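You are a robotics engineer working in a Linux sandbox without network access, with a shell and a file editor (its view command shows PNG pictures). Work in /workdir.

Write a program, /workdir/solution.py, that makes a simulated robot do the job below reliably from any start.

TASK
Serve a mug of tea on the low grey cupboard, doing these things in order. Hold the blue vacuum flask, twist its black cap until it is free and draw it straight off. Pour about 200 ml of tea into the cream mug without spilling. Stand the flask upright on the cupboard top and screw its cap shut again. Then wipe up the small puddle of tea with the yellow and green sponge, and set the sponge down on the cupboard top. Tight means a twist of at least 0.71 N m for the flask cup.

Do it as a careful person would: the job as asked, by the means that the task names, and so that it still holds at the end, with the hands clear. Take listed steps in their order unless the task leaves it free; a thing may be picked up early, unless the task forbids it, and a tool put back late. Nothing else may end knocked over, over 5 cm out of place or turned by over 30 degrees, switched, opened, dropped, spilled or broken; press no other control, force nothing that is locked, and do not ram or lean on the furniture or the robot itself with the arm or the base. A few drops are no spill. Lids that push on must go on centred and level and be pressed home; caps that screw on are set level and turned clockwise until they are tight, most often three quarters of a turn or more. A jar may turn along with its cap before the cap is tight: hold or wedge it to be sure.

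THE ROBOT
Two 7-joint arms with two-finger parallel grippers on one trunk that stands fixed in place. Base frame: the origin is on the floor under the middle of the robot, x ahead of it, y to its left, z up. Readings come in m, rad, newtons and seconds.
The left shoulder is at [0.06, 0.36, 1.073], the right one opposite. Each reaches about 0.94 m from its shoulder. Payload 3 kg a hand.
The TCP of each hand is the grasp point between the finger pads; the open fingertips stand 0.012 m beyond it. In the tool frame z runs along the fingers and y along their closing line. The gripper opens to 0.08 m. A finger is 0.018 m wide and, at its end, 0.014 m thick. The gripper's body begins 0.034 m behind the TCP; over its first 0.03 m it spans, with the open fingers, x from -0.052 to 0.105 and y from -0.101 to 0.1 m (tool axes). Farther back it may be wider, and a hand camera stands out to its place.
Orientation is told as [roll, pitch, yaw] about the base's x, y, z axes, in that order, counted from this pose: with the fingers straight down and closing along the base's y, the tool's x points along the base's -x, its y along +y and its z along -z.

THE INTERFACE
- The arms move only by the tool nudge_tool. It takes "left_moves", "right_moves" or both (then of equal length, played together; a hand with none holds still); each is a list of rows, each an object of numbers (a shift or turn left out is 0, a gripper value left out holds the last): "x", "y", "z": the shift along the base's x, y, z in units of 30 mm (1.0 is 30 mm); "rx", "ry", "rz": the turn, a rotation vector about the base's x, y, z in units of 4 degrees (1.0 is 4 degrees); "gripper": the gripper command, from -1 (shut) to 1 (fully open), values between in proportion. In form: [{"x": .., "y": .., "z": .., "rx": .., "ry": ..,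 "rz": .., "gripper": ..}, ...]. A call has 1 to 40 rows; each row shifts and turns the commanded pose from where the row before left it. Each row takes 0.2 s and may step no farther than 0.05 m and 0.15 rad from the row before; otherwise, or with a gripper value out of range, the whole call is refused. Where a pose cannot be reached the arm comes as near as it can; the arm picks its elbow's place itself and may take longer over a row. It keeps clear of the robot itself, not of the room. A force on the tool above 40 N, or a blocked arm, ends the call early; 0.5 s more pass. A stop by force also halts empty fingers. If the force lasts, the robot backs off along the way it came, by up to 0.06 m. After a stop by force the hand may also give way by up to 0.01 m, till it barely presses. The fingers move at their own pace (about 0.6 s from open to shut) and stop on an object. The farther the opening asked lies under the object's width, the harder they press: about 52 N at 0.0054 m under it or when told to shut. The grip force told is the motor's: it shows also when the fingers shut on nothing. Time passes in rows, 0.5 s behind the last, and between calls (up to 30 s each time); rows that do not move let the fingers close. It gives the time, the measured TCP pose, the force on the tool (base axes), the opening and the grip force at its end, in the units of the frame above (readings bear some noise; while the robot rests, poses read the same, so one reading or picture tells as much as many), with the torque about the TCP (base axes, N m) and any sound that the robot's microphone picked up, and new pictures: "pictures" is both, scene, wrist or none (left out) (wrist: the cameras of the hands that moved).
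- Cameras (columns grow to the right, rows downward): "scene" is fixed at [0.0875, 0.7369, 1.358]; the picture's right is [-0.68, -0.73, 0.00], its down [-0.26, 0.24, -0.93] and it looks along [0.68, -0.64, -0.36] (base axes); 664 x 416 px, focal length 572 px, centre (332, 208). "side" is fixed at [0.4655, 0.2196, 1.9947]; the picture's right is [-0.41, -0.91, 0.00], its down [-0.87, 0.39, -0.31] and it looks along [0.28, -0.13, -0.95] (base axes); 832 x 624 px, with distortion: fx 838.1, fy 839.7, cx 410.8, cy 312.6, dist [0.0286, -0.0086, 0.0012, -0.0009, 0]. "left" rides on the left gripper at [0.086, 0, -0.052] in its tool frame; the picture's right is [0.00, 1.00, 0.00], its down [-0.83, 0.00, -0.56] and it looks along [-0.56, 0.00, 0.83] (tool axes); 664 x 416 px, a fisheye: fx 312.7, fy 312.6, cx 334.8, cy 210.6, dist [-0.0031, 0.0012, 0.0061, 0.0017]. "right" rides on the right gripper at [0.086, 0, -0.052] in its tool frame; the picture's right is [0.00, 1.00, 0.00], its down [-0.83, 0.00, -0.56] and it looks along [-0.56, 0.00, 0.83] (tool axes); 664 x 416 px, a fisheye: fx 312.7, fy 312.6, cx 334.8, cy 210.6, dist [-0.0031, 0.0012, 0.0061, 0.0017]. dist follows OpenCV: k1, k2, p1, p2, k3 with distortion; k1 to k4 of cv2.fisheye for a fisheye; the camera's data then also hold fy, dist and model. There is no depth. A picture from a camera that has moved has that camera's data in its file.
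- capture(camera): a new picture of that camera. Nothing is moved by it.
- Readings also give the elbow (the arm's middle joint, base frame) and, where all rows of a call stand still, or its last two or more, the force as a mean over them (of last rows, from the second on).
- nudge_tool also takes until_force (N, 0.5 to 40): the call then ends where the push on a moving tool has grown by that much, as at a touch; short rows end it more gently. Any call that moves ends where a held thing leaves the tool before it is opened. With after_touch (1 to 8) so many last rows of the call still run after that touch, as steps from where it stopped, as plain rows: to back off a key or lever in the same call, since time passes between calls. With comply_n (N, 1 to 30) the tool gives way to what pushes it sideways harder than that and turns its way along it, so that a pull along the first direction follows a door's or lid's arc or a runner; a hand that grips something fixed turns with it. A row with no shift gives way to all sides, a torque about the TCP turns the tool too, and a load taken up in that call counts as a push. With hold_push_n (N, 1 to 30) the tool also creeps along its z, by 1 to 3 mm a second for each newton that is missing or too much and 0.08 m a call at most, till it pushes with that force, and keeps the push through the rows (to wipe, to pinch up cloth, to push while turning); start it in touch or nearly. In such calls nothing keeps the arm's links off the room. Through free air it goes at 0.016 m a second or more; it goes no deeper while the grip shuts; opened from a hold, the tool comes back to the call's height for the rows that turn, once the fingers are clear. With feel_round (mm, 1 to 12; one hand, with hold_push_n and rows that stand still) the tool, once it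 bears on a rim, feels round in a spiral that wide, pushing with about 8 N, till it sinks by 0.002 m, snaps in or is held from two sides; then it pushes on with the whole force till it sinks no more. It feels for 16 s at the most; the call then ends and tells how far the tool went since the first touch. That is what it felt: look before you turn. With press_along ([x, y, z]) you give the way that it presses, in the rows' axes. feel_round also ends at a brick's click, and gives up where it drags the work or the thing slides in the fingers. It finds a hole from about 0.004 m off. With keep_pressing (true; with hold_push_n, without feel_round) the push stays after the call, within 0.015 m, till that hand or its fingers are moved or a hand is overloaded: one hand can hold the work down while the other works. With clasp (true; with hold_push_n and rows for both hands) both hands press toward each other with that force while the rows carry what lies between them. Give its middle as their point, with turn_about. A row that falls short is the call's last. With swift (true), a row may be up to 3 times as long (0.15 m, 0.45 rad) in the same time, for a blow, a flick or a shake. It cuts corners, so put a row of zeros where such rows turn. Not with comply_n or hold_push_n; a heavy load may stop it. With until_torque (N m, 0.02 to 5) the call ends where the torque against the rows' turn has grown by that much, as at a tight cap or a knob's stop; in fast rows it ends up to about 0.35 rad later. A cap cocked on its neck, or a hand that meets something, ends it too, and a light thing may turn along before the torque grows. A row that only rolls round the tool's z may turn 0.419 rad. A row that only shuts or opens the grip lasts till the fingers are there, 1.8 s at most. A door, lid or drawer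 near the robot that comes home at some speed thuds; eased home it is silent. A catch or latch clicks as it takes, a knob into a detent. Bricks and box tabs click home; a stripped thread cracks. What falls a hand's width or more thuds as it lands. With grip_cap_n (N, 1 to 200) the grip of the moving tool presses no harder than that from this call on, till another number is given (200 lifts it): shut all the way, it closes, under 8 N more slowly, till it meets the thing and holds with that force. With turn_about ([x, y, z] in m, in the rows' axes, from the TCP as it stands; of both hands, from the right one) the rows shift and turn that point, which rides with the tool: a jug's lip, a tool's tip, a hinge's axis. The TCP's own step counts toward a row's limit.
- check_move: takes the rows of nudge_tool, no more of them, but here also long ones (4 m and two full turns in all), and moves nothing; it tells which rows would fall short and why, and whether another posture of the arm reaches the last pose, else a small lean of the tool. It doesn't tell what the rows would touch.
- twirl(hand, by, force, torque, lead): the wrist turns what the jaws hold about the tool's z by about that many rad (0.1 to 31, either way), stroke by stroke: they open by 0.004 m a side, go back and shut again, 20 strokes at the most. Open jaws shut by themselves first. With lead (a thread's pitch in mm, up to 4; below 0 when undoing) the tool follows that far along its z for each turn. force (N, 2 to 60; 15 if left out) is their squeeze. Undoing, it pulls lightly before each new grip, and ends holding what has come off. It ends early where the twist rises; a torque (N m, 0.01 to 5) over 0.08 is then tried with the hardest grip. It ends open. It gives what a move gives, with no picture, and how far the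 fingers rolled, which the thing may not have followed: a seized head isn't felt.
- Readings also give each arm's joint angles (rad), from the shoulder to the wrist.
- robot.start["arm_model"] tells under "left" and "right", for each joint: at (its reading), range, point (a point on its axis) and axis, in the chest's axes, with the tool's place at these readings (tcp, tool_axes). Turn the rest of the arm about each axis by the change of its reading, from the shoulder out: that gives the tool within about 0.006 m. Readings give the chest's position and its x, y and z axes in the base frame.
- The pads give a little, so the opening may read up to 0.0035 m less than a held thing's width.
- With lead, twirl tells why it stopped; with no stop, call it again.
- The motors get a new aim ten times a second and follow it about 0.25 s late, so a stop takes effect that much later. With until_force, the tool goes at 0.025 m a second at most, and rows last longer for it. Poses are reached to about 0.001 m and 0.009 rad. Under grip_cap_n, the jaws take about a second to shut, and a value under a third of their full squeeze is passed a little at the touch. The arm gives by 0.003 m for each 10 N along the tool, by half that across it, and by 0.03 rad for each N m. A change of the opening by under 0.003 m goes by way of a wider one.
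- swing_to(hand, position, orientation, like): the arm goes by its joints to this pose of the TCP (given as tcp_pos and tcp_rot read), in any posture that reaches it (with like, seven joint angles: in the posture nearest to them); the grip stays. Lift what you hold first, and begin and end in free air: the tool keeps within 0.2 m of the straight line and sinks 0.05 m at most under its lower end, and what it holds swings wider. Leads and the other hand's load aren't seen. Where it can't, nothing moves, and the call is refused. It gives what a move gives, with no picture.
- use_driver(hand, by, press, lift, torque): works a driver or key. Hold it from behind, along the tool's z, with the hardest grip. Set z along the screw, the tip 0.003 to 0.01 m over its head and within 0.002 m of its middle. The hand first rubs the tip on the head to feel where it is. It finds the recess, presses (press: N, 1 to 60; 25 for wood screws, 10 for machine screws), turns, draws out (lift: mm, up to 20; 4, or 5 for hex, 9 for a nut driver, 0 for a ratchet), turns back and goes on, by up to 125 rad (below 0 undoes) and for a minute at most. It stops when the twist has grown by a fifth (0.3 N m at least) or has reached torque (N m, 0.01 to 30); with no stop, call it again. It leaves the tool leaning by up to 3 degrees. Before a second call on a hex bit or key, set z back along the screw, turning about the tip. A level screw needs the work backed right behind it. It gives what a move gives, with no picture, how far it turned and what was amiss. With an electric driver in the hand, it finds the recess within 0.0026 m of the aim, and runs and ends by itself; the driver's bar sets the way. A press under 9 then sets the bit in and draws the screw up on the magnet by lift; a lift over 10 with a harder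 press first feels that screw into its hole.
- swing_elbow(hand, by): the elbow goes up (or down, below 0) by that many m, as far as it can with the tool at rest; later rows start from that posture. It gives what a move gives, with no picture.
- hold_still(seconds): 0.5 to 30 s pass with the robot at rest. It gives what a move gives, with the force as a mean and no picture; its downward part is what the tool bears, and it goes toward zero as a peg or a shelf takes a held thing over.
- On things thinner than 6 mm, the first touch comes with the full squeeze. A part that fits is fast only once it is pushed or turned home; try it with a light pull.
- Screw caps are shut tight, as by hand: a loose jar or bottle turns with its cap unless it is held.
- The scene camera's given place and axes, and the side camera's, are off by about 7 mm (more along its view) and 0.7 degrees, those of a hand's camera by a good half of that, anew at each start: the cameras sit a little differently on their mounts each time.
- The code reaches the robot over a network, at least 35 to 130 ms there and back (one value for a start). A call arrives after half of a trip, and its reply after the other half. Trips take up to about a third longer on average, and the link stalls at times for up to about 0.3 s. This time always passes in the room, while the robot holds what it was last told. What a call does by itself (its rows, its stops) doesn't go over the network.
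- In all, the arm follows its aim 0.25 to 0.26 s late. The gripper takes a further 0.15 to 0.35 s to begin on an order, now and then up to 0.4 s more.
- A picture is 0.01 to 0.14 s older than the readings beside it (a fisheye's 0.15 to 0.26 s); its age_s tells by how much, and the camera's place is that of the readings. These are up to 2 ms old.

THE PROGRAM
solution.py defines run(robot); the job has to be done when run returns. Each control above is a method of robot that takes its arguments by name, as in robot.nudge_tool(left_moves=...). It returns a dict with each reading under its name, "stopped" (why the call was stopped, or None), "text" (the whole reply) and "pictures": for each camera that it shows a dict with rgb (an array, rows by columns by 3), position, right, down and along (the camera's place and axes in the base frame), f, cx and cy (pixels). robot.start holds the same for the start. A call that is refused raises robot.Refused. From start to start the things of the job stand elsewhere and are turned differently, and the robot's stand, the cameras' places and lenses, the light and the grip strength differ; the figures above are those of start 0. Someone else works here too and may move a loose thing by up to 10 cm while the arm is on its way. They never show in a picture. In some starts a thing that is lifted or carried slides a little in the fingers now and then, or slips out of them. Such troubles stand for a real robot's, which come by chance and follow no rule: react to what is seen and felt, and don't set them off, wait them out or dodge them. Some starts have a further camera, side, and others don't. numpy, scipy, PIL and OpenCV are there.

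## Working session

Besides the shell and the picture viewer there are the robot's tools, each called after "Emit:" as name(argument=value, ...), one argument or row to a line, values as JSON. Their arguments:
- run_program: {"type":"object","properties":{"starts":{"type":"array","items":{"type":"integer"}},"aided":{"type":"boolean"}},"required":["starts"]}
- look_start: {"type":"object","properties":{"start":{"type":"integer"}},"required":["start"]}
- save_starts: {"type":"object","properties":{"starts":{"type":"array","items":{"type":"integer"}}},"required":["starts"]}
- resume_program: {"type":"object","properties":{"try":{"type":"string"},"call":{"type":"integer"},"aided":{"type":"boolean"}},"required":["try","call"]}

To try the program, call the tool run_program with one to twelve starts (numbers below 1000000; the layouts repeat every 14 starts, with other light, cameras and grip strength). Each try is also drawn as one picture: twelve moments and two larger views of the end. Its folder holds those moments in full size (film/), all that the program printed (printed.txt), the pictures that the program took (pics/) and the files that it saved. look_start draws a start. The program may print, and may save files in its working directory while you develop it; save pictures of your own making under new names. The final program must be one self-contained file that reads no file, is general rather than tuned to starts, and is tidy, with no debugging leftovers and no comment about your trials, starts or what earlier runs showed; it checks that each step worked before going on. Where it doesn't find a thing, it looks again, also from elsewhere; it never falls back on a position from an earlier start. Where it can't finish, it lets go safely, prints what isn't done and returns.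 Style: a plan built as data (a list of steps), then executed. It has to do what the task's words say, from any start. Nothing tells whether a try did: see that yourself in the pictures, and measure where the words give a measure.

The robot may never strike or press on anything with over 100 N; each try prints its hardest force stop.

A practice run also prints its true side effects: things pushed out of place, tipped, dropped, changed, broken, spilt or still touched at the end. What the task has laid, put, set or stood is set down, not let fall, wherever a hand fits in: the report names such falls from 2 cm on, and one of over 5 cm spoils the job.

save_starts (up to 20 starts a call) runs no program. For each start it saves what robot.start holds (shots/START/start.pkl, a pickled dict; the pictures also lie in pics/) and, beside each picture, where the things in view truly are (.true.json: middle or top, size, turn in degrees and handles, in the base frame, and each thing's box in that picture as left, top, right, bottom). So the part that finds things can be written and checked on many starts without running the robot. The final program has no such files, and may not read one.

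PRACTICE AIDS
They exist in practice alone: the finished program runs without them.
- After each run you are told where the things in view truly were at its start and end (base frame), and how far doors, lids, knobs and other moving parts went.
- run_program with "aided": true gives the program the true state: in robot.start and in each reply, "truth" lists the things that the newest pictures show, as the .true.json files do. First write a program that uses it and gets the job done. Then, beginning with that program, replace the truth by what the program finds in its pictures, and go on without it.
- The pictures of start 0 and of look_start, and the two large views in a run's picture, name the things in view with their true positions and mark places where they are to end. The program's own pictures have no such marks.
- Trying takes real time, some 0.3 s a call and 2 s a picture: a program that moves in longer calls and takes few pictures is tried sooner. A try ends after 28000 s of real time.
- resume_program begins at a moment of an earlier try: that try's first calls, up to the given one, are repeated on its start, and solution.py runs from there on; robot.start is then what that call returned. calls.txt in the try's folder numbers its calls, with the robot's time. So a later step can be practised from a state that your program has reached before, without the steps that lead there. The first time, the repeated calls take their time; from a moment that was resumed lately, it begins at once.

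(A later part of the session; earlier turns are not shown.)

```bash
cd /workdir; cat src/e_job.py
```

```text
# ---------------------------------------------------------------- the job

TEA_ML, NEWTON_PER_ML, ML_PER_DEGREE = 200, 0.00981, 45
THREAD_LEAD = 0.004             # m for each turn of the cap
TIGHT = 0.9                     # N m
LOOKOUTS = ((0.6, 0.2, -0.15), (0.68, 0.3, -0.3), (0.5, 0.16, 0.05))  # a hand's x and |y|, and its lean
NOTHING = np.empty((0, 4))


class Job:
    """The actions and checks of the plan. Each action can be begun again after it has failed."""

    def __init__(self, robot):
        self.body = Body(robot)
        self.arms = self.body.arms
        self.scene = Scene()
        self.lookouts = cycle(LOOKOUTS)
        self.holder, self.capper, self.wiper = "right", "left", "left"
        self.station = self.pour = self.sponge_grasp = self.sponge_way = None
        self.poured, self.mug_was_moved, self.left_over = 0.0, False, ()

    # ---- moving and looking

    def way(self, hand, goal, **options):
        """A free way to the posture goal; the other arm makes room if it has to."""
        body, other = self.body, OTHER[hand]
        way = body.way(hand, goal, self.scene, **options)
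        if way is None and body.load[other] is OPEN_HAND and body.go(other, Arm.HOME, self.scene):
            way = body.way(hand, goal, self.scene, **options)
        if way is None:
            raise Failed(f"there is no free way for the {hand} arm")
        return way

    def go(self, hand, goal):
        for q in self.way(hand, goal):
            self.body.swing(hand, q)

    def take_viewpoints(self, hands, target, slope, avoid=NOTHING):
        """Put a hand at one good viewpoint after another, clear of the balls avoid; yields that hand."""
        body = self.body
        for hand in sorted(hands, key=lambda hand: norm(target - self.arms[hand].shoulder)):
            if OTHER[hand] in hands:
                self.go(OTHER[hand], Arm.HOME)
            others = np.vstack([body.balls(OTHER[hand]), avoid.reshape(-1, 4)])
            for q in viewpoints(self.arms[hand], self.scene, body.load[hand], body.joints(hand), target,
                                others, slope)[:3]:
                if body.go(hand, q, self.scene):
                    yield hand

    def views(self, hands, target, slope):
        return (self.body.look(hand) for hand in self.take_viewpoints(hands, target, slope))

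    def keep_watch(self, target, postures):
        """Put the capper where it sees the target and is out of the way of these postures of the holder."""
        swept = self.arms[self.holder].balls(postures, self.body.load[self.holder])
        if not next(self.take_viewpoints([self.capper], target, 0.85, swept), None):
            self.go(self.capper, Arm.HOME)

    def survey(self):
        body, views = self.body, []
        x, y, lean = next(self.lookouts)
        for hand, side in zip(HANDS, (-1, 1)):
            body.open(hand)
            body.move(hand, [x, side * y, 1.33], top_axes(0.0, lean), step=0.04)
            views.append(body.look(hand))
        scene, missing = find_scene(views)
        if missing:
            raise Failed(f"the {missing} is not in view")
        self.scene = scene

    def study_mug(self, hands=HANDS):
        for view in self.views(hands, self.scene.mug + MUG_H * UP, 1.35):
            foot, match = find_mug([view], self.scene)
            if match > SURE_MUG:
                self.scene.mug = foot
                self.scene.handle, self.mug_was_moved = find_handle(view, self.scene), False
                return
        raise Failed("the mug is not in view")

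    # ---- the flask

    def flask_foot(self):
        pos, axes = self.body.pose(self.holder)
        return pos + PALM_GAP * axes[:, 2] - FLASK_GRIP * UP

    def watch_flask(self):
        foot, match = find_flask(self.body.look(self.capper), self.scene)
        if match > SURE_FLASK and norm(foot - self.scene.flask) > 0.02:
            self.scene.flask = foot
            raise Failed("it has been moved")

    def seek_flask(self):
        for view in self.views([self.capper], self.scene.flask + 0.1 * UP, 0.85):
            foot, match = find_flask(view, self.scene)
            if match > SURE_FLASK:
                self.scene.flask = foot
                return
        raise Failed("the flask is not in view")

    def sight_flask(self, rise=0.0):
        """Correct the flask's place from the open holder just before it; tells whether it is there."""
        foot, match = refine_flask(self.body.look(self.holder), self.scene.flask, rise)
        if match > SURE_FLASK_NEAR:
            self.scene = replace(self.scene.raised(foot[2] - self.scene.top[2]), flask=foot)
        return match > SURE_FLASK_NEAR

    def take_flask(self):
        body = self.body
        if body.load[self.holder] is not OPEN_HAND:
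            self.release_flask()
        self.station = plan_station(self.scene, self.arms)
        if not self.station:
            raise Failed("there is no way to hold it and pour")
        self.holder, self.capper = self.station.holder, OTHER[self.station.holder]
        grasp, planned = self.station.grasp, self.scene.flask
        self.go(self.holder, Arm.HOME)
        self.keep_watch(planned + 0.1 * UP, np.linspace(Arm.HOME, grasp.joints[-1], 8))
        for q in self.way(self.holder, grasp.joints[-1], stride=0.4):
            if norm(self.arms[self.holder].frames(q)[0] - grasp.pos[0]) < 0.3:
                self.watch_flask()
            body.swing(self.holder, q)
        if not self.sight_flask(rise=0.03):
            self.seek_flask()
        if norm((self.scene.flask - planned)[:2]) > 0.014:
            raise Failed("it has been moved")
        self.close_on_flask((0.06, 0.035))

    def close_on_flask(self, stand_offs):
        """Look at the flask from each of the stand-offs that there is room for, then take hold of it."""
        body, hand = self.body, self.holder
        azimuth = azimuth_of(body.pose(hand)[1][:, 2])
        for back in stand_offs:
            pos, axes = holding(self.scene.flask - back * heading(azimuth), azimuth)
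            if replace(self.scene, flask=None).clearance(placed(OPEN_HAND, pos, axes)) > 0:
                body.move(hand, pos, axes, step=0.008)
                self.sight_flask()
        pos, axes = holding(self.scene.flask, azimuth)
        ahead = (pos - body.pose(hand)[0]) @ axes[:, 2]
        body.move(hand, [pos - 0.8 * ahead * axes[:, 2], pos], axes, step=0.005)
        body.shut(hand)
        body.load[hand] = FLASK_HAND
        self.scene.flask = self.scene.below(self.flask_foot())

    def flask_is_held(self):
        return 0.069 < self.body.opening(self.holder) < 0.076

    def carry_flask(self, pos, axes):
        """Take the flask through the poses, feeling that its weight stays in the hand."""
        body, hand = self.body, self.holder
        if self.scene.flask is not None:
            self.scene.flask = None
            body.shift(hand, 0.006 * UP, step=0.003)
        if body.follow(hand, pos, axes, until_force=4) or body.weigh(hand) < 2.5:
            if self.scene.room(self.flask_foot()) > 0 and self.scene.inside(self.flask_foot()) > 0.025:
                self.set_flask_down()
            raise Failed("the flask has slipped or met something")

    def set_flask_down(self):
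        """Lower the flask until the top bears it, let it settle and take a fresh hold."""
        body, hand = self.body, self.holder
        below = self.scene.below(self.flask_foot())
        if body.weigh(hand) > 3:
            body.shift(hand, below - 0.012 * UP - self.flask_foot(), step=0.003, until_force=3)
        for _ in range(12):
            weight = body.weigh(hand)
            if abs(weight) < 1.5:
                break
            body.shift(hand, -np.clip(0.0002 * weight, -0.002, 0.001) * UP)
        else:
            raise Failed("the top does not take the flask's weight")
        self.scene.flask = below
        body.open(hand)
        self.close_on_flask([0.04])

    def stand_flask(self):
        body, hand, station = self.body, self.holder, self.station
        if self.scene.flask is not None and not self.flask_is_held():
            body.open(hand)
            self.close_on_flask((0.06, 0.035))
        swivel = wrap(azimuth_of(body.pose(hand)[1][:, 2]) - station.azimuth)
        if self.scene.flask is None or norm((self.scene.flask - station.spot)[:2]) > 0.016 or abs(swivel) > 0.1:
            path = plan_stand(self.scene, self.arms, station, body.joints(hand))
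            if not path:
                raise Failed("there is no way to carry it")
            self.carry_flask(path.pos[2:-3], path.axes[2:-3])
            self.set_flask_down()
        station.spot = self.scene.flask

    def flask_stands(self):
        return self.scene.flask is not None and self.flask_is_held() and abs(self.body.weigh(self.holder)) < 2.5

    def release_flask(self):
        body, hand = self.body, self.holder
        body.open(hand)
        azimuth = azimuth_of(body.pose(hand)[1][:, 2])
        body.move(hand, *holding(self.scene.flask - BACK_OFF * heading(azimuth), azimuth), step=0.008)

    # ---- the cap

    def reach_over_flask(self):
        """Bring the capper over the held flask; returns the pose in which it holds the cap on the neck."""
        body, hand = self.body, self.capper
        pos = self.scene.flask + CAP_GRIP * UP
        if norm((body.pose(hand)[0] - pos)[:2]) > 0.012 or body.pose(hand)[1][2, 2] > -0.999:
            grasps = cap_grasps(self.arms[hand], self.scene, self.scene.flask)
            if not grasps:
                raise Failed("the cap is out of reach")
            self.go(hand, grasps[0].joints[-1])
        now, axes = body.pose(hand)
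        axes = top_axes(azimuth_of(-axes[:, 0]))
        body.move(hand, np.r_[pos[:2], now[2]], axes)
        return pos, axes

    def grip_cap(self, wrist):
        """Take hold of the cap with the last joint at this angle, and give way to its push."""
        body, hand = self.body, self.capper
        body.open(hand)
        body.shift(hand, spin=body.joints(hand)[6] - wrist, swivel=0.14)
        body.shut(hand)
        if not self.cap_is_gripped():
            raise Failed("the cap is not between the fingers")
        body.shift(hand, 0.0003 * body.force(hand) * [1, 1, 0])

    def cap_is_gripped(self):
        return 0.069 < self.body.opening(self.capper) < 0.076

    def undo_cap(self, angle, pull=0.0, **options):
        """Turn the cap open by this angle, rising with its thread; if it jams, ease it again."""
        rise = THREAD_LEAD * angle / (2 * np.pi) + pull
        if self.body.shift(self.capper, rise * UP, angle, **options):
            self.body.shift(self.capper, spin=-0.08)

    def unscrew_cap(self):
        body, hand = self.body, self.capper
        if body.load[hand] is CAP_HAND and self.cap_is_gripped():
            self.seat_cap()
        body.open(hand)
        body.move(hand, *self.reach_over_flask(), step=0.005, until_force=4)
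        self.grip_cap(1.0)
        self.undo_cap(0.5, swivel=0.035)
        self.undo_cap(2.5, swivel=0.14, until_torque=0.6)
        self.grip_cap(2.6)
        self.undo_cap(5.0, pull=0.0015, swivel=0.14, until_torque=0.6)

    def cap_is_free(self):
        return not self.body.shift(self.capper, 0.008 * UP, step=0.002, until_force=9)

    def draw_cap_off(self):
        body, hand = self.body, self.capper
        pos, axes = body.pose(hand)
        body.load[hand] = CAP_HAND
        body.move(hand, np.r_[pos[:2], self.scene.top[2] + CAP_GRIP + CAP_LIFT], axes, step=0.005, until_force=8)

    def cap_is_held(self):
        body, hand = self.body, self.capper
        return self.cap_is_gripped() and find_cap_slide(body.look(hand), *body.pose(hand)) < 0.012

    def seat_cap(self):
        body, hand = self.body, self.capper
        body.load[hand] = CAP_HAND
        pos, axes = self.reach_over_flask()
        if not self.cap_is_gripped():
            raise Failed("the cap is not in the hand")
        body.follow(hand, pos - 0.004 * UP, axes, step=0.004, until_force=5)
        if not self.cap_is_seated():
            body.nudge(hand, [{}] * 5, hold_push_n=8, feel_round=6)
            body.shift(hand, (pos[2] - 0.004 - body.pose(hand)[0][2]) * UP, step=0.004, until_force=5)

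    def cap_is_seated(self):
        return self.body.pose(self.capper)[0][2] - self.scene.top[2] < CAP_GRIP + 0.022

    def screw_cap_shut(self):
        body, hand = self.body, self.capper
        body.open(hand)
        pos, axes = body.pose(hand)
        body.move(hand, np.r_[pos[:2], self.scene.top[2] + CAP_GRIP + THREAD_LEAD], axes, step=0.005, until_force=4)
        body.call("twirl", hand=hand, by=12, force=35, lead=1000 * THREAD_LEAD, torque=TIGHT + 0.05)
        rolled = abs(body.now["fingers rolled"])
        body.shut(hand)
        if rolled < 4:
            self.grip_cap(2.6)
            self.undo_cap(4.5, swivel=0.1)
            raise Failed("it sits askew on the thread")
        for _ in range(10):
            body.shift(hand, spin=-0.015, swivel=0.01)
            if self.cap_is_tight():
                break

    def cap_is_tight(self):
        return self.body.twist(self.capper) > TIGHT

    def release_cap(self):
        body, hand = self.body, self.capper
        body.open(hand)
        body.shift(hand, (self.scene.top[2] + CAP_GRIP + CAP_LIFT - body.pose(hand)[0][2]) * UP)
        self.go(hand, Arm.HOME)

    # ---- the tea

    def watch_mug(self):
        foot, match = find_mug([self.body.look(self.capper)], self.scene)
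        if match > SURE_MUG and norm(foot - self.scene.mug) > 0.012:
            self.scene.mug, self.mug_was_moved = foot, True
            raise Failed("the mug has been moved")

    def bring_flask_to_mug(self):
        body, hand, arm = self.body, self.holder, self.arms[self.holder]
        if self.scene.flask is None or not self.flask_is_held():
            self.stand_flask()
        if self.mug_was_moved:
            self.study_mug([self.capper])
        self.pour = plan_pour(arm, self.scene, body.joints(hand), tilts(arm, self.scene)[:10])
        if not self.pour:
            raise Failed("there is no way to pour")
        carry, tilt = self.pour.carry, self.pour.tilt
        self.keep_watch(self.scene.mug + MUG_H * UP, np.vstack([carry.joints[::2], tilt.joints[::2]]))
        for part in (slice(2, 10), slice(10, -3), slice(-1, None)):
            self.watch_mug()
            self.carry_flask(carry.pos[part], carry.axes[part])

    def flask_is_carried(self):
        return self.flask_is_held() and self.body.weigh(self.holder) > 2.5

    def tip_flask(self, start, end, **options):
        pos, axes = self.pour.poses(start, end)
        self.body.move(self.holder, pos[1:], axes[1:], start=(pos[0], axes[0]), until_force=4, **options)
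        return end

    def right_flask(self):
        """Tip the flask back, at first slowly, and raise it a little on the way."""
        tilt = np.arccos(np.clip(-self.body.pose(self.holder)[1][2, 0], -1, 1))
        for start, end, swivel in ((tilt, 0.9 * tilt, 0.015), (0.9 * tilt, 0.0, 0.07)):
            pos, axes = self.pour.poses(start, end)
            raised = np.clip(0.1 * (tilt - np.linspace(start, end, len(pos))), 0, 0.012)
            self.body.move(self.holder, (pos + np.outer(raised, UP))[1:], axes[1:], swivel=swivel)

    def pour_tea(self):
        body, hand = self.body, self.holder
        try:
            tilt = self.tip_flask(0.0, DRY_TILT)
            full = body.weigh(hand, 30) + self.poured * NEWTON_PER_ML
            self.watch_mug()
            while self.poured < TEA_ML - 9 and tilt < TILTS[-1]:
                degrees = np.clip(0.9 * (TEA_ML - self.poured) / ML_PER_DEGREE, 0.25, 2.0)
                tilt = self.tip_flask(tilt, tilt + np.radians(degrees), swivel=0.012)
                poured = (full - body.weigh(hand, 2.5)) / NEWTON_PER_ML
                if poured > 25:
                    self.poured = (full - body.weigh(hand, 12)) / NEWTON_PER_ML
        finally:
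            self.right_flask()
        self.poured = (full - body.weigh(hand, 20)) / NEWTON_PER_ML
        print(f"{self.poured:.0f} ml of tea are in the mug")

    def mug_is_filled(self):
        return self.poured > TEA_ML - 25

    # ---- the sponge

    def study_puddle(self):
        self.go(self.holder, Arm.HOME)
        for view in self.views(HANDS, self.scene.puddle.mean(0), 1.2):
            puddle = find_puddle([view], self.scene)
            if len(puddle) > 0.7 * len(self.scene.puddle):
                self.scene.puddle = puddle
                return
        raise Failed("the puddle is not in view")

    def sight_sponge(self, view=None):
        """Correct the sponge's place from this view, or the wiper's; tells whether it lies there."""
        middle, yaw, match = find_sponge([view or self.body.look(self.wiper)], self.scene)
        if match > SURE_SPONGE:
            self.scene.sponge, self.scene.sponge_yaw = middle, yaw
        return match > SURE_SPONGE

    def seek_sponge(self):
        if self.sponge_is_in_hand():
            self.release_sponge()
        if not any(self.sight_sponge(view) for view in self.views(HANDS, self.scene.sponge, 1.1)):
            raise Failed("the sponge is not in view")

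    def take_sponge(self):
        body, planned = self.body, replace(self.scene)
        plan = plan_sponge(self.scene, self.arms)
        if not plan:
            raise Failed("there is no way to take it and wipe")
        _, self.wiper, self.sponge_grasp = _, hand, grasp = plan
        self.go(OTHER[hand], Arm.HOME)
        self.go(hand, grasp.joints[-1])
        seen = self.sight_sponge()
        offset, swivel = self.scene.sponge - planned.sponge, wrap(self.scene.sponge_yaw - planned.sponge_yaw, np.pi)
        if not seen or norm(offset) > 0.012 or abs(swivel) > 0.15:
            raise Failed("it has been moved")
        body.follow(hand, grasp.pos[::-1] + offset, grasp.axes[::-1], step=0.005, until_force=4)
        body.shut(hand, 12)
        body.load[hand] = SPONGE_HAND

    def sponge_is_in_hand(self):
        return self.body.load[self.wiper] is SPONGE_HAND

    def sponge_is_held(self):
        return 0.02 < self.body.opening(self.wiper) < 0.066

    def wipe(self):
        body, hand = self.body, self.wiper
        plan = plan_wipe(self.arms[hand], self.scene, body.joints(hand), *body.pose(hand))
        if not plan:
            raise Failed("there is no way to the puddle")
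        carry, strokes = plan
        self.sponge_way = carry
        body.move(hand, carry.pos[:-2], carry.axes[:-2])
        body.follow(hand, carry.pos[-1] - 0.008 * UP, carry.axes[-1], step=0.005, until_force=2.5)
        if not self.sponge_is_held():
            raise Failed("the sponge has left the hand")
        body.follow(hand, strokes.pos, strokes.axes, step=0.015, start=(strokes.pos[0], strokes.axes[0]),
                    hold_push_n=5, press_along=[0, 0, -1])
        body.shift(hand, 0.018 * UP)

    def lay_sponge_down(self):
        body, hand, way = self.body, self.wiper, self.sponge_way
        body.follow(hand, way.pos[-3:1:-1], way.axes[-3:1:-1])
        self.release_sponge()

    def release_sponge(self):
        """Lower the sponge until it bears on the top, open the hand and draw it back."""
        body, hand, grasp = self.body, self.wiper, self.sponge_grasp
        if self.sponge_is_held():
            body.shift(hand, (grasp.pos[0, 2] - 0.006 - body.pose(hand)[0][2]) * UP, step=0.004, until_force=2)
        body.open(hand)
        body.shift(hand, 0.085 * unit(0.6 * UP - body.pose(hand)[1][:, 2]))

    def look_at_top(self):
        view = next(self.views(HANDS, self.scene.puddle.mean(0), 1.2), None)
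        if not view:
            raise Failed("there is no place to look from")
        self.left_over = find_puddle([view], self.scene)
        if not self.top_is_dry():
            self.scene.puddle = self.left_over

    def top_is_dry(self):
        return len(self.left_over) < 10

    def clear_hands(self):
        for hand in HANDS:
            if self.body.load[hand] is OPEN_HAND:
                self.go(hand, Arm.HOME)

    # ---- giving up

    def flask_is_lifted(self):
        return self.body.load[self.holder] is FLASK_HAND and self.scene.flask is None

    def flask_can_be_left(self):
        return self.body.load[self.holder] is FLASK_HAND and self.scene.flask is not None

    def cap_can_go_back(self):
        return self.body.load[self.capper] is CAP_HAND and self.cap_is_gripped() and self.scene.flask is not None

    def cap_can_be_left(self):
        if self.scene.flask is None or norm((self.body.pose(self.capper)[0] - self.scene.flask)[:2]) > 0.02:
            return False
        return self.cap_is_seated() or not self.cap_is_gripped()
```

```bash
cd /workdir; cat src/c_vision.py
```

```text
# ---------------------------------------------------------------- seeing
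# A thing is found by laying the outline of its known shape over a map of its colour.
# Each finder tells where the thing matches best, and how well (1 is a crisp match).

PAD_OUTLINE = np.array([(1.1, 42.4, 15.5), (1.1, 54.1, 15.3), (1.1, 54.1, -0.5), (-16.9, 52.7, -1.8),
                        (-16.9, 43.8, -1.3), (-16.9, 43.7, 4.3), (-7.9, 40.0, 10.7)]) / 1000
SPONGE_GREEN = 0.007  # the thickness of its green layer
WALL_TINT = 0.009     # the strip of the top that takes on the wall's colour
SURE_FLASK, SURE_FLASK_NEAR, SURE_MUG, SURE_SPONGE = 0.45, 0.25, 0.58, 0.3  # matches that one picture must reach


def ramp(values, low, high):
    return np.clip((values - low) / (high - low), 0, 1)


@dataclass
class Lens:
    """What is learnt about a camera: how far off its given place it sits, and how it shows the grey top."""
    shift: np.ndarray = field(default_factory=lambda: np.zeros(3))
    known: bool = False
    grey: np.ndarray = None


class View:
    """A picture of a hand's fisheye camera."""

    def __init__(self, picture, lens):
        self.lens = lens
        self.axes = np.stack([picture[name] for name in ("right", "down", "along")], 1)
        self.given_place = np.array(picture["position"])
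        self.focal = np.array([picture["f"], picture["fy"]])
        self.centre = np.array([picture["cx"], picture["cy"]])
        self.bend = np.r_[np.array(picture["dist"])[::-1], 1.0]
        self.logs = np.log(cv2.GaussianBlur(picture["rgb"].astype(np.float32), (0, 0), 0.8) + 8)
        if lens.grey is None:
            lens.grey = np.median(self.logs, (0, 1))

    @property
    def eye(self):
        return self.given_place + self.axes @ self.lens.shift

    def colour(self, name):
        """A map, from 0 to 1, of how well each pixel matches the colour."""
        red, green, blue = np.moveaxis(self.logs - self.lens.grey, -1, 0)
        warm = red - blue
        maps = {
            "blue": lambda: ramp(-warm, 0.1, 0.6),
            "bluish": lambda: 0.6 * ramp(-warm, 0.03, 0.2) + 0.4 * ramp(-warm, 0.2, 0.6),
            "green": lambda: ramp(green - np.maximum(red, blue), 0.06, 0.28),
            "dark": lambda: ramp(-green, -0.1, 0.55),
            "light": lambda: ramp(green, -1.5, 1.5),
            "grey": lambda: 1 - ramp(warm, 0.015, 0.09),
            "cream": lambda: ramp(warm, 0.03, 0.16) * ramp(-warm, -0.5, -0.36) * ramp(green, -0.6, -0.35),
            "tea": lambda: ramp(warm, 0.1, 0.22) * ramp(-green, -0.1, 0.05) * ramp(green, -1.0, -0.8),
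        }
        return maps[name]()

    def pixels(self, points):
        local = (points - self.eye) @ self.axes
        off_axis = np.hypot(local[..., 0], local[..., 1]) + 1e-9
        angle = np.arctan2(off_axis, local[..., 2])
        bent = angle * np.polyval(self.bend, np.minimum(angle, 1.3) ** 2)
        return self.centre + self.focal * local[..., :2] * (bent / off_axis)[..., None]

    def holds(self, pixels):
        size = np.array(self.logs.shape[1::-1])
        return ((pixels > 2) & (pixels < size - 3)).all(-1) & (norm((pixels - self.centre) / self.focal) < 1.02)

    @staticmethod
    def sample(image, pixels):
        flat = pixels.reshape(-1, 2)
        return ndimage.map_coordinates(image, flat.T[::-1], order=1, mode="nearest").reshape(pixels.shape[:-1])

    def at(self, image, points):
        """The image's values at these points; 0 where they are out of view."""
        pixels = self.pixels(points)
        return self.sample(image, pixels) * self.holds(pixels)

    def contrast(self, image, points, outward):
        """For each outline of a batch, by how much the image is higher inside it than outside."""
        points, outward = (a.reshape(len(a), -1, 3) for a in np.broadcast_arrays(points, outward))
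        pixels = self.pixels(points)
        step = unit(self.pixels(points + 1e-4 * outward) - pixels)
        rise = sum(weight * (self.sample(image, pixels - reach * step) - self.sample(image, pixels + reach * step))
                   for reach, weight in ((1, 0.7), (3, 0.3), (8, 0.15)))
        seen = self.holds(pixels)
        return (rise * seen).mean(1) / np.maximum(seen.mean(1), 0.6)

    def hidden(self, points, posts, margin):
        """Which points lie behind or in front of one of the upright cylinders."""
        hidden = np.zeros(points.shape[:-1], bool)
        for foot, radius, height in posts:
            for z in foot[2] + np.linspace(0, height, 2 + int(height / 0.012)):
                share = (z - self.eye[2]) / (points[..., 2:] - self.eye[2])
                hidden |= norm((self.eye + share * (points - self.eye) - foot)[..., :2]) < radius + margin
        return hidden


def best_of(score, trials, count=1):
    """The trials (rows of parameters) that score best; score takes a batch of them."""
    scores = np.concatenate([score(part) for part in np.array_split(trials, len(trials) // 2000 + 1)])
    return trials[np.argsort(-scores)[:count]]


def climb(score, trials, spread, rounds=9):
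    """Refine the best of the trials by a shrinking random search: the parameters and their score."""
    random = np.random.default_rng(0)
    best, spread = best_of(score, trials)[0], np.array(spread, float)
    for _ in range(rounds):
        near = best + spread * np.r_[np.zeros((1, len(best))), random.normal(size=(119, len(best)))]
        elite = best_of(score, near, 12)
        best, spread = elite[:4].mean(0), np.maximum(1.2 * elite.std(0), 0.45 * spread)
    return best, score(best[None])[0]


def around(centres, *offsets):
    """Each of the centres, with every combination of the offsets added."""
    steps = np.stack(grid(*offsets), 1)
    return (np.reshape(centres, (-1, 1, len(offsets))) + steps).reshape(-1, len(offsets))


def span(reach, step):
    return np.arange(-round(reach / step), round(reach / step) + 1) * step


def lifted(trials, height):
    return np.c_[trials[:, :2], np.full(len(trials), height)]


def polygon_outline(eye, corners, count):
    """Points along the edges of convex polygons, with the way out of them as the eye sees it."""
    edge = np.roll(corners, -1, -2) - corners
    outward = unit(np.cross(edge, corners - eye))
    outward *= np.sign((outward * (corners - corners.mean(-2, keepdims=True))).sum(-1, keepdims=True))
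    points = corners[..., None, :] + np.linspace(0.12, 0.88, count)[:, None] * edge[..., None, :]
    return points, outward[..., None, :]


def cylinder_outline(eye, foot, axis, radius, low, high, open_top=False):
    """The sides and the near edges of the ends (the far one of an open top) of a batch of cylinders."""
    foot, axis = (a[:, None] for a in np.broadcast_arrays(foot, axis))
    radial = eye - foot - ((eye - foot) * axis).sum(-1, keepdims=True) * axis
    toward, across = unit(radial), unit(np.cross(axis, radial))
    tangent = np.arccos(np.minimum(radius / norm(radial), 0.99))
    arc, rise = np.linspace(-0.85, 0.85, 12), np.linspace(0.05, 0.95, 12)
    top = np.pi + (np.pi - tangent) * arc if open_top else tangent * arc
    angle = np.hstack([np.repeat(tangent, 12, 1), np.repeat(-tangent, 12, 1), tangent * arc, top])[..., None]
    height = low + (high - low) * np.r_[rise, rise, np.zeros(12), np.ones(12)][:, None]
    end = np.repeat([0, 0, -1, 1], 12)[:, None]
    normal = np.cos(angle) * toward + np.sin(angle) * across
    return foot + height * axis + radius * normal, np.where(end == 0, normal, end * axis)


def rectangle(middle, yaw, size):
    """The corners of a batch of level rectangles."""
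    corners = np.array([(1, 1, 0), (-1, 1, 0), (-1, -1, 0), (1, -1, 0)]) * np.r_[size[:2], 0] / 2
    return middle[:, None] + corners @ turn(np.multiply.outer(-yaw, UP))


def calibrate(view, pos, axes):
    """Learn the camera's true place from the pads of its open hand, if they show well."""
    pads, dark = pos + np.stack([PAD_OUTLINE, PAD_OUTLINE * [1, -1, 1]]) @ axes.T, view.colour("dark")

    def score(shifts):
        return view.contrast(dark, *polygon_outline(view.eye, pads - (shifts @ view.axes.T)[:, None, None], 5))

    trials = around(np.zeros(3), span(0.012, 0.0015), span(0.015, 0.0015), span(0.021, 0.003))
    shift, match = climb(score, trials, [0.001, 0.001, 0.002])
    if match > 0.6:
        view.lens.shift, view.lens.known = shift, True


def learn_grey(view, points):
    pixels = view.pixels(points)
    columns, rows = pixels[view.holds(pixels)].astype(int).T
    if len(rows) > 20:
        view.lens.grey = np.median(view.logs[rows, columns], 0)


def flask_score(views, colour, ends=True):
    """Scores rows of the flask's place (as if upright through its grip) and of its lean in x and y."""
    maps = [(view, view.colour(colour)) for view in views]

    def score(trials):
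        axis = unit(lifted(trials[:, 3:], 1.0))
        feet, total = trials[:, :3] + FLASK_GRIP * (UP - axis), 0
        for view, blue in maps:
            outline = cylinder_outline(view.eye, feet, axis, FLASK_R, FOOT_TOP, SHOULDER)
            left, right, *rims = (view.contrast(blue, *(a[:, k:k + 12] for a in outline))
                                  for k in range(0, 48 if ends else 24, 12))
            total += (left + right + 2 * np.minimum(left, right) + sum(rims)) / (4 + ends)
        return total / len(maps) - 30 * norm(trials[:, 3:]) ** 2
    return score


def discover_flask(views):
    """The flask's foot, searched all over the space in front of the robot."""
    maps = [(view, cv2.blur(view.colour("blue"), (15, 15))) for view in views]
    heights = np.array([-0.035, 0.03, 0.08, 0.13, 0.18, 0.235])

    def filled(trials):
        facing = [trials[:, :3] + FLASK_R * unit((view.eye - trials[:, :3]) * [1, 1, 0]) for view in views]
        return sum(view.at(blue, wall[:, None] + np.outer(heights, UP)) @ [-1, 1, 1, 1, 1, -1]
                   for (view, blue), wall in zip(maps, facing))

    likely = best_of(filled, around([0.8, 0, 0.75, 0, 0], span(0.36, 0.018), span(0.63, 0.018), span(0.3, 0.02), 0, 0), 30)
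    trials = around(likely, *[span(0.012, 0.006)] * 3, 0, 0)
    found, match = climb(flask_score(views, "blue"), trials, [0.004, 0.004, 0.005, 0, 0])
    return found[:3], match


def find_flask(view, scene):
    """The flask's foot, seen from afar, wherever it stands on the top."""
    trials = np.pad(scene.spots(0.005).reshape(-1, 3), ((0, 0), (0, 2)))
    found, match = climb(flask_score([view], "blue"), trials, [0.003, 0.003, 0, 0, 0])
    return found[:3], match


def refine_flask(view, foot, rise=0.0):
    """The flask's foot, seen from just in front of it: near foot, and up to rise higher or lower."""
    trials = around([*foot, 0, 0], span(0.018, 0.0015), span(0.018, 0.0015), span(rise, 0.003), 0, 0)
    found, match = climb(flask_score([view], "bluish", rise > 0), trials, [0.001, 0.001, rise / 15, 0.008, 0.008])
    return found[:3], match


def find_top(views, flask):
    """The middle and the yaw of the top on which the flask stands, from its back and side edges."""
    maps = [(view, view.colour("grey")) for view in views]

    def score(trials):
        corners = rectangle(lifted(trials, flask[2]), trials[:, 2], TOP_SIZE)
        return np.mean([view.contrast(grey, *(a[:, (0, 2, 3)] for a in polygon_outline(view.eye, corners, 12)))
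                        for view, grey in maps], 0)

    trials = around([*flask[:2], 0], span(0.2, 0.016), span(0.4, 0.016), span(0.3, 0.075))
    (x, y, yaw), match = climb(score, trials, [0.01, 0.01, 0.04])
    return np.array([x, y, flask[2]]) + WALL_TINT * heading(yaw), yaw, match


def find_mug(views, scene):
    """The foot of the mug."""
    maps = [(view, view.colour("cream"), view.colour("light")) for view in views]
    rim = ring(MUG_R - 0.002, 24)

    def score(trials):
        feet, total = lifted(trials, scene.top[2]), 0
        for view, cream, light in maps:
            total += view.contrast(cream, *cylinder_outline(view.eye, feet, UP, MUG_R, 0, MUG_H, True))
            on, inside = (view.at(light, feet[:, None] + MUG_H * UP + share * rim) for share in (1, 0.84))
            total += 0.7 * np.clip(10 * (on - inside), -1, 1).mean(1)
        return total / len(maps)

    found, match = climb(score, scene.spots(0.005).reshape(-1, 3)[:, :2], [0.003, 0.003], 6)
    return np.r_[found, scene.top[2]], match


def find_handle(view, scene):
    """The azimuth of the mug's handle: where a cream loop shows, or else where the view is blocked."""
    azimuths, arc = np.radians(np.arange(0, 360, 4.0)), np.linspace(-0.9, 1.1, 9)
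    reach, height = MUG_R + 0.033 * np.cos(arc), 0.052 + 0.028 * np.sin(arc)
    loops = scene.mug + heading(azimuths)[:, None] * reach[:, None] + np.outer(height, UP)
    blockers = [(scene.mug, MUG_R, MUG_H)] + [(scene.flask, FLASK_R, CAP_TOP)] * (scene.flask is not None)
    seen = (view.at(view.colour("cream"), loops) - 0.55) * ~view.hidden(loops, blockers, 0.003)
    return azimuths[np.argmax(ndimage.gaussian_filter1d(seen.sum(1), 1, mode="wrap"))]


def find_sponge(views, scene):
    """The middle and the yaw of the sponge."""
    maps = [(view, view.colour("green")) for view in views]
    height = scene.top[2] + SPONGE_SIZE[2]

    def filled(trials):
        points = lifted(trials, height)[:, None] + np.vstack([ring(0.012, 5), ring(0.03, 9)])
        return sum(view.at(green, points).mean(1) for view, green in maps)

    def score(trials):
        corners, total = rectangle(lifted(trials, height), trials[:, 2], SPONGE_SIZE), 0
        for view, green in maps:
            points, outward = polygon_outline(view.eye, corners, 8)
            total += view.contrast(green, points - SPONGE_GREEN * (outward[..., 2:] < 0) * UP, outward)
        return total / len(maps)

    likely = best_of(filled, scene.spots(0.008).reshape(-1, 3) * [1, 1, 0])
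    trials = around(likely, span(0.02, 0.004), span(0.02, 0.004), np.radians(np.arange(0, 180, 10)))
    (x, y, yaw), match = climb(score, trials, [0.003, 0.003, 0.08])
    return np.array([x, y, scene.top[2]]), yaw, match


def find_puddle(views, scene):
    """Points all over the largest patch of tea on the top."""
    spots = scene.spots(0.003, 0.008)
    wet = np.any([(view.at(view.colour("tea"), spots) > 0.5) & ~view.hidden(spots, scene.posts(), 0.008)
                  for view in views], 0)
    labels, _ = ndimage.label(ndimage.binary_opening(wet, np.ones((2, 2))))
    return spots[labels == 1 + np.argmax(np.bincount(labels[labels > 0] - 1, minlength=1))]


def find_scene(views):
    """All the things, from pictures of the whole top: the scene, or else the name of what is missing."""
    flask, match = discover_flask(views)
    if match < SURE_FLASK:
        return None, "flask"
    for view in views:
        learn_grey(view, flask + np.vstack([ring(radius, 24) for radius in (0.06, 0.09, 0.12)]))
    top, yaw, match = find_top(views, flask)
    if match < 0.1:
        return None, "cupboard"
    scene = Scene(top, yaw, flask)
    for view in views:
        learn_grey(view, scene.spots(0.02, 0.02))
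    scene.mug, match = find_mug(views, scene)
    if match < SURE_MUG / 2:
        return None, "mug"
    scene.sponge, scene.sponge_yaw, match = find_sponge(views, scene)
    if match < SURE_SPONGE:
        return None, "sponge"
    scene.puddle = find_puddle(views, scene)
    return (scene, None) if len(scene.puddle) > 50 else (None, "puddle")


def find_cap_slide(view, pos, axes):
    """How far the cap has slid out of the hand at this pose, from its rim against the blue flask below."""
    slides = np.arange(-0.008, 0.03, 0.001)
    rim = CAP_R * heading(np.linspace(-0.4, 0.4, 9)) + np.outer(CAP_GRIP - CAP_RIM + slides, UP)[:, None]
    return slides[np.argmin(view.contrast(view.colour("blue"), pos + rim @ axes.T, axes[:, 2]))]
```

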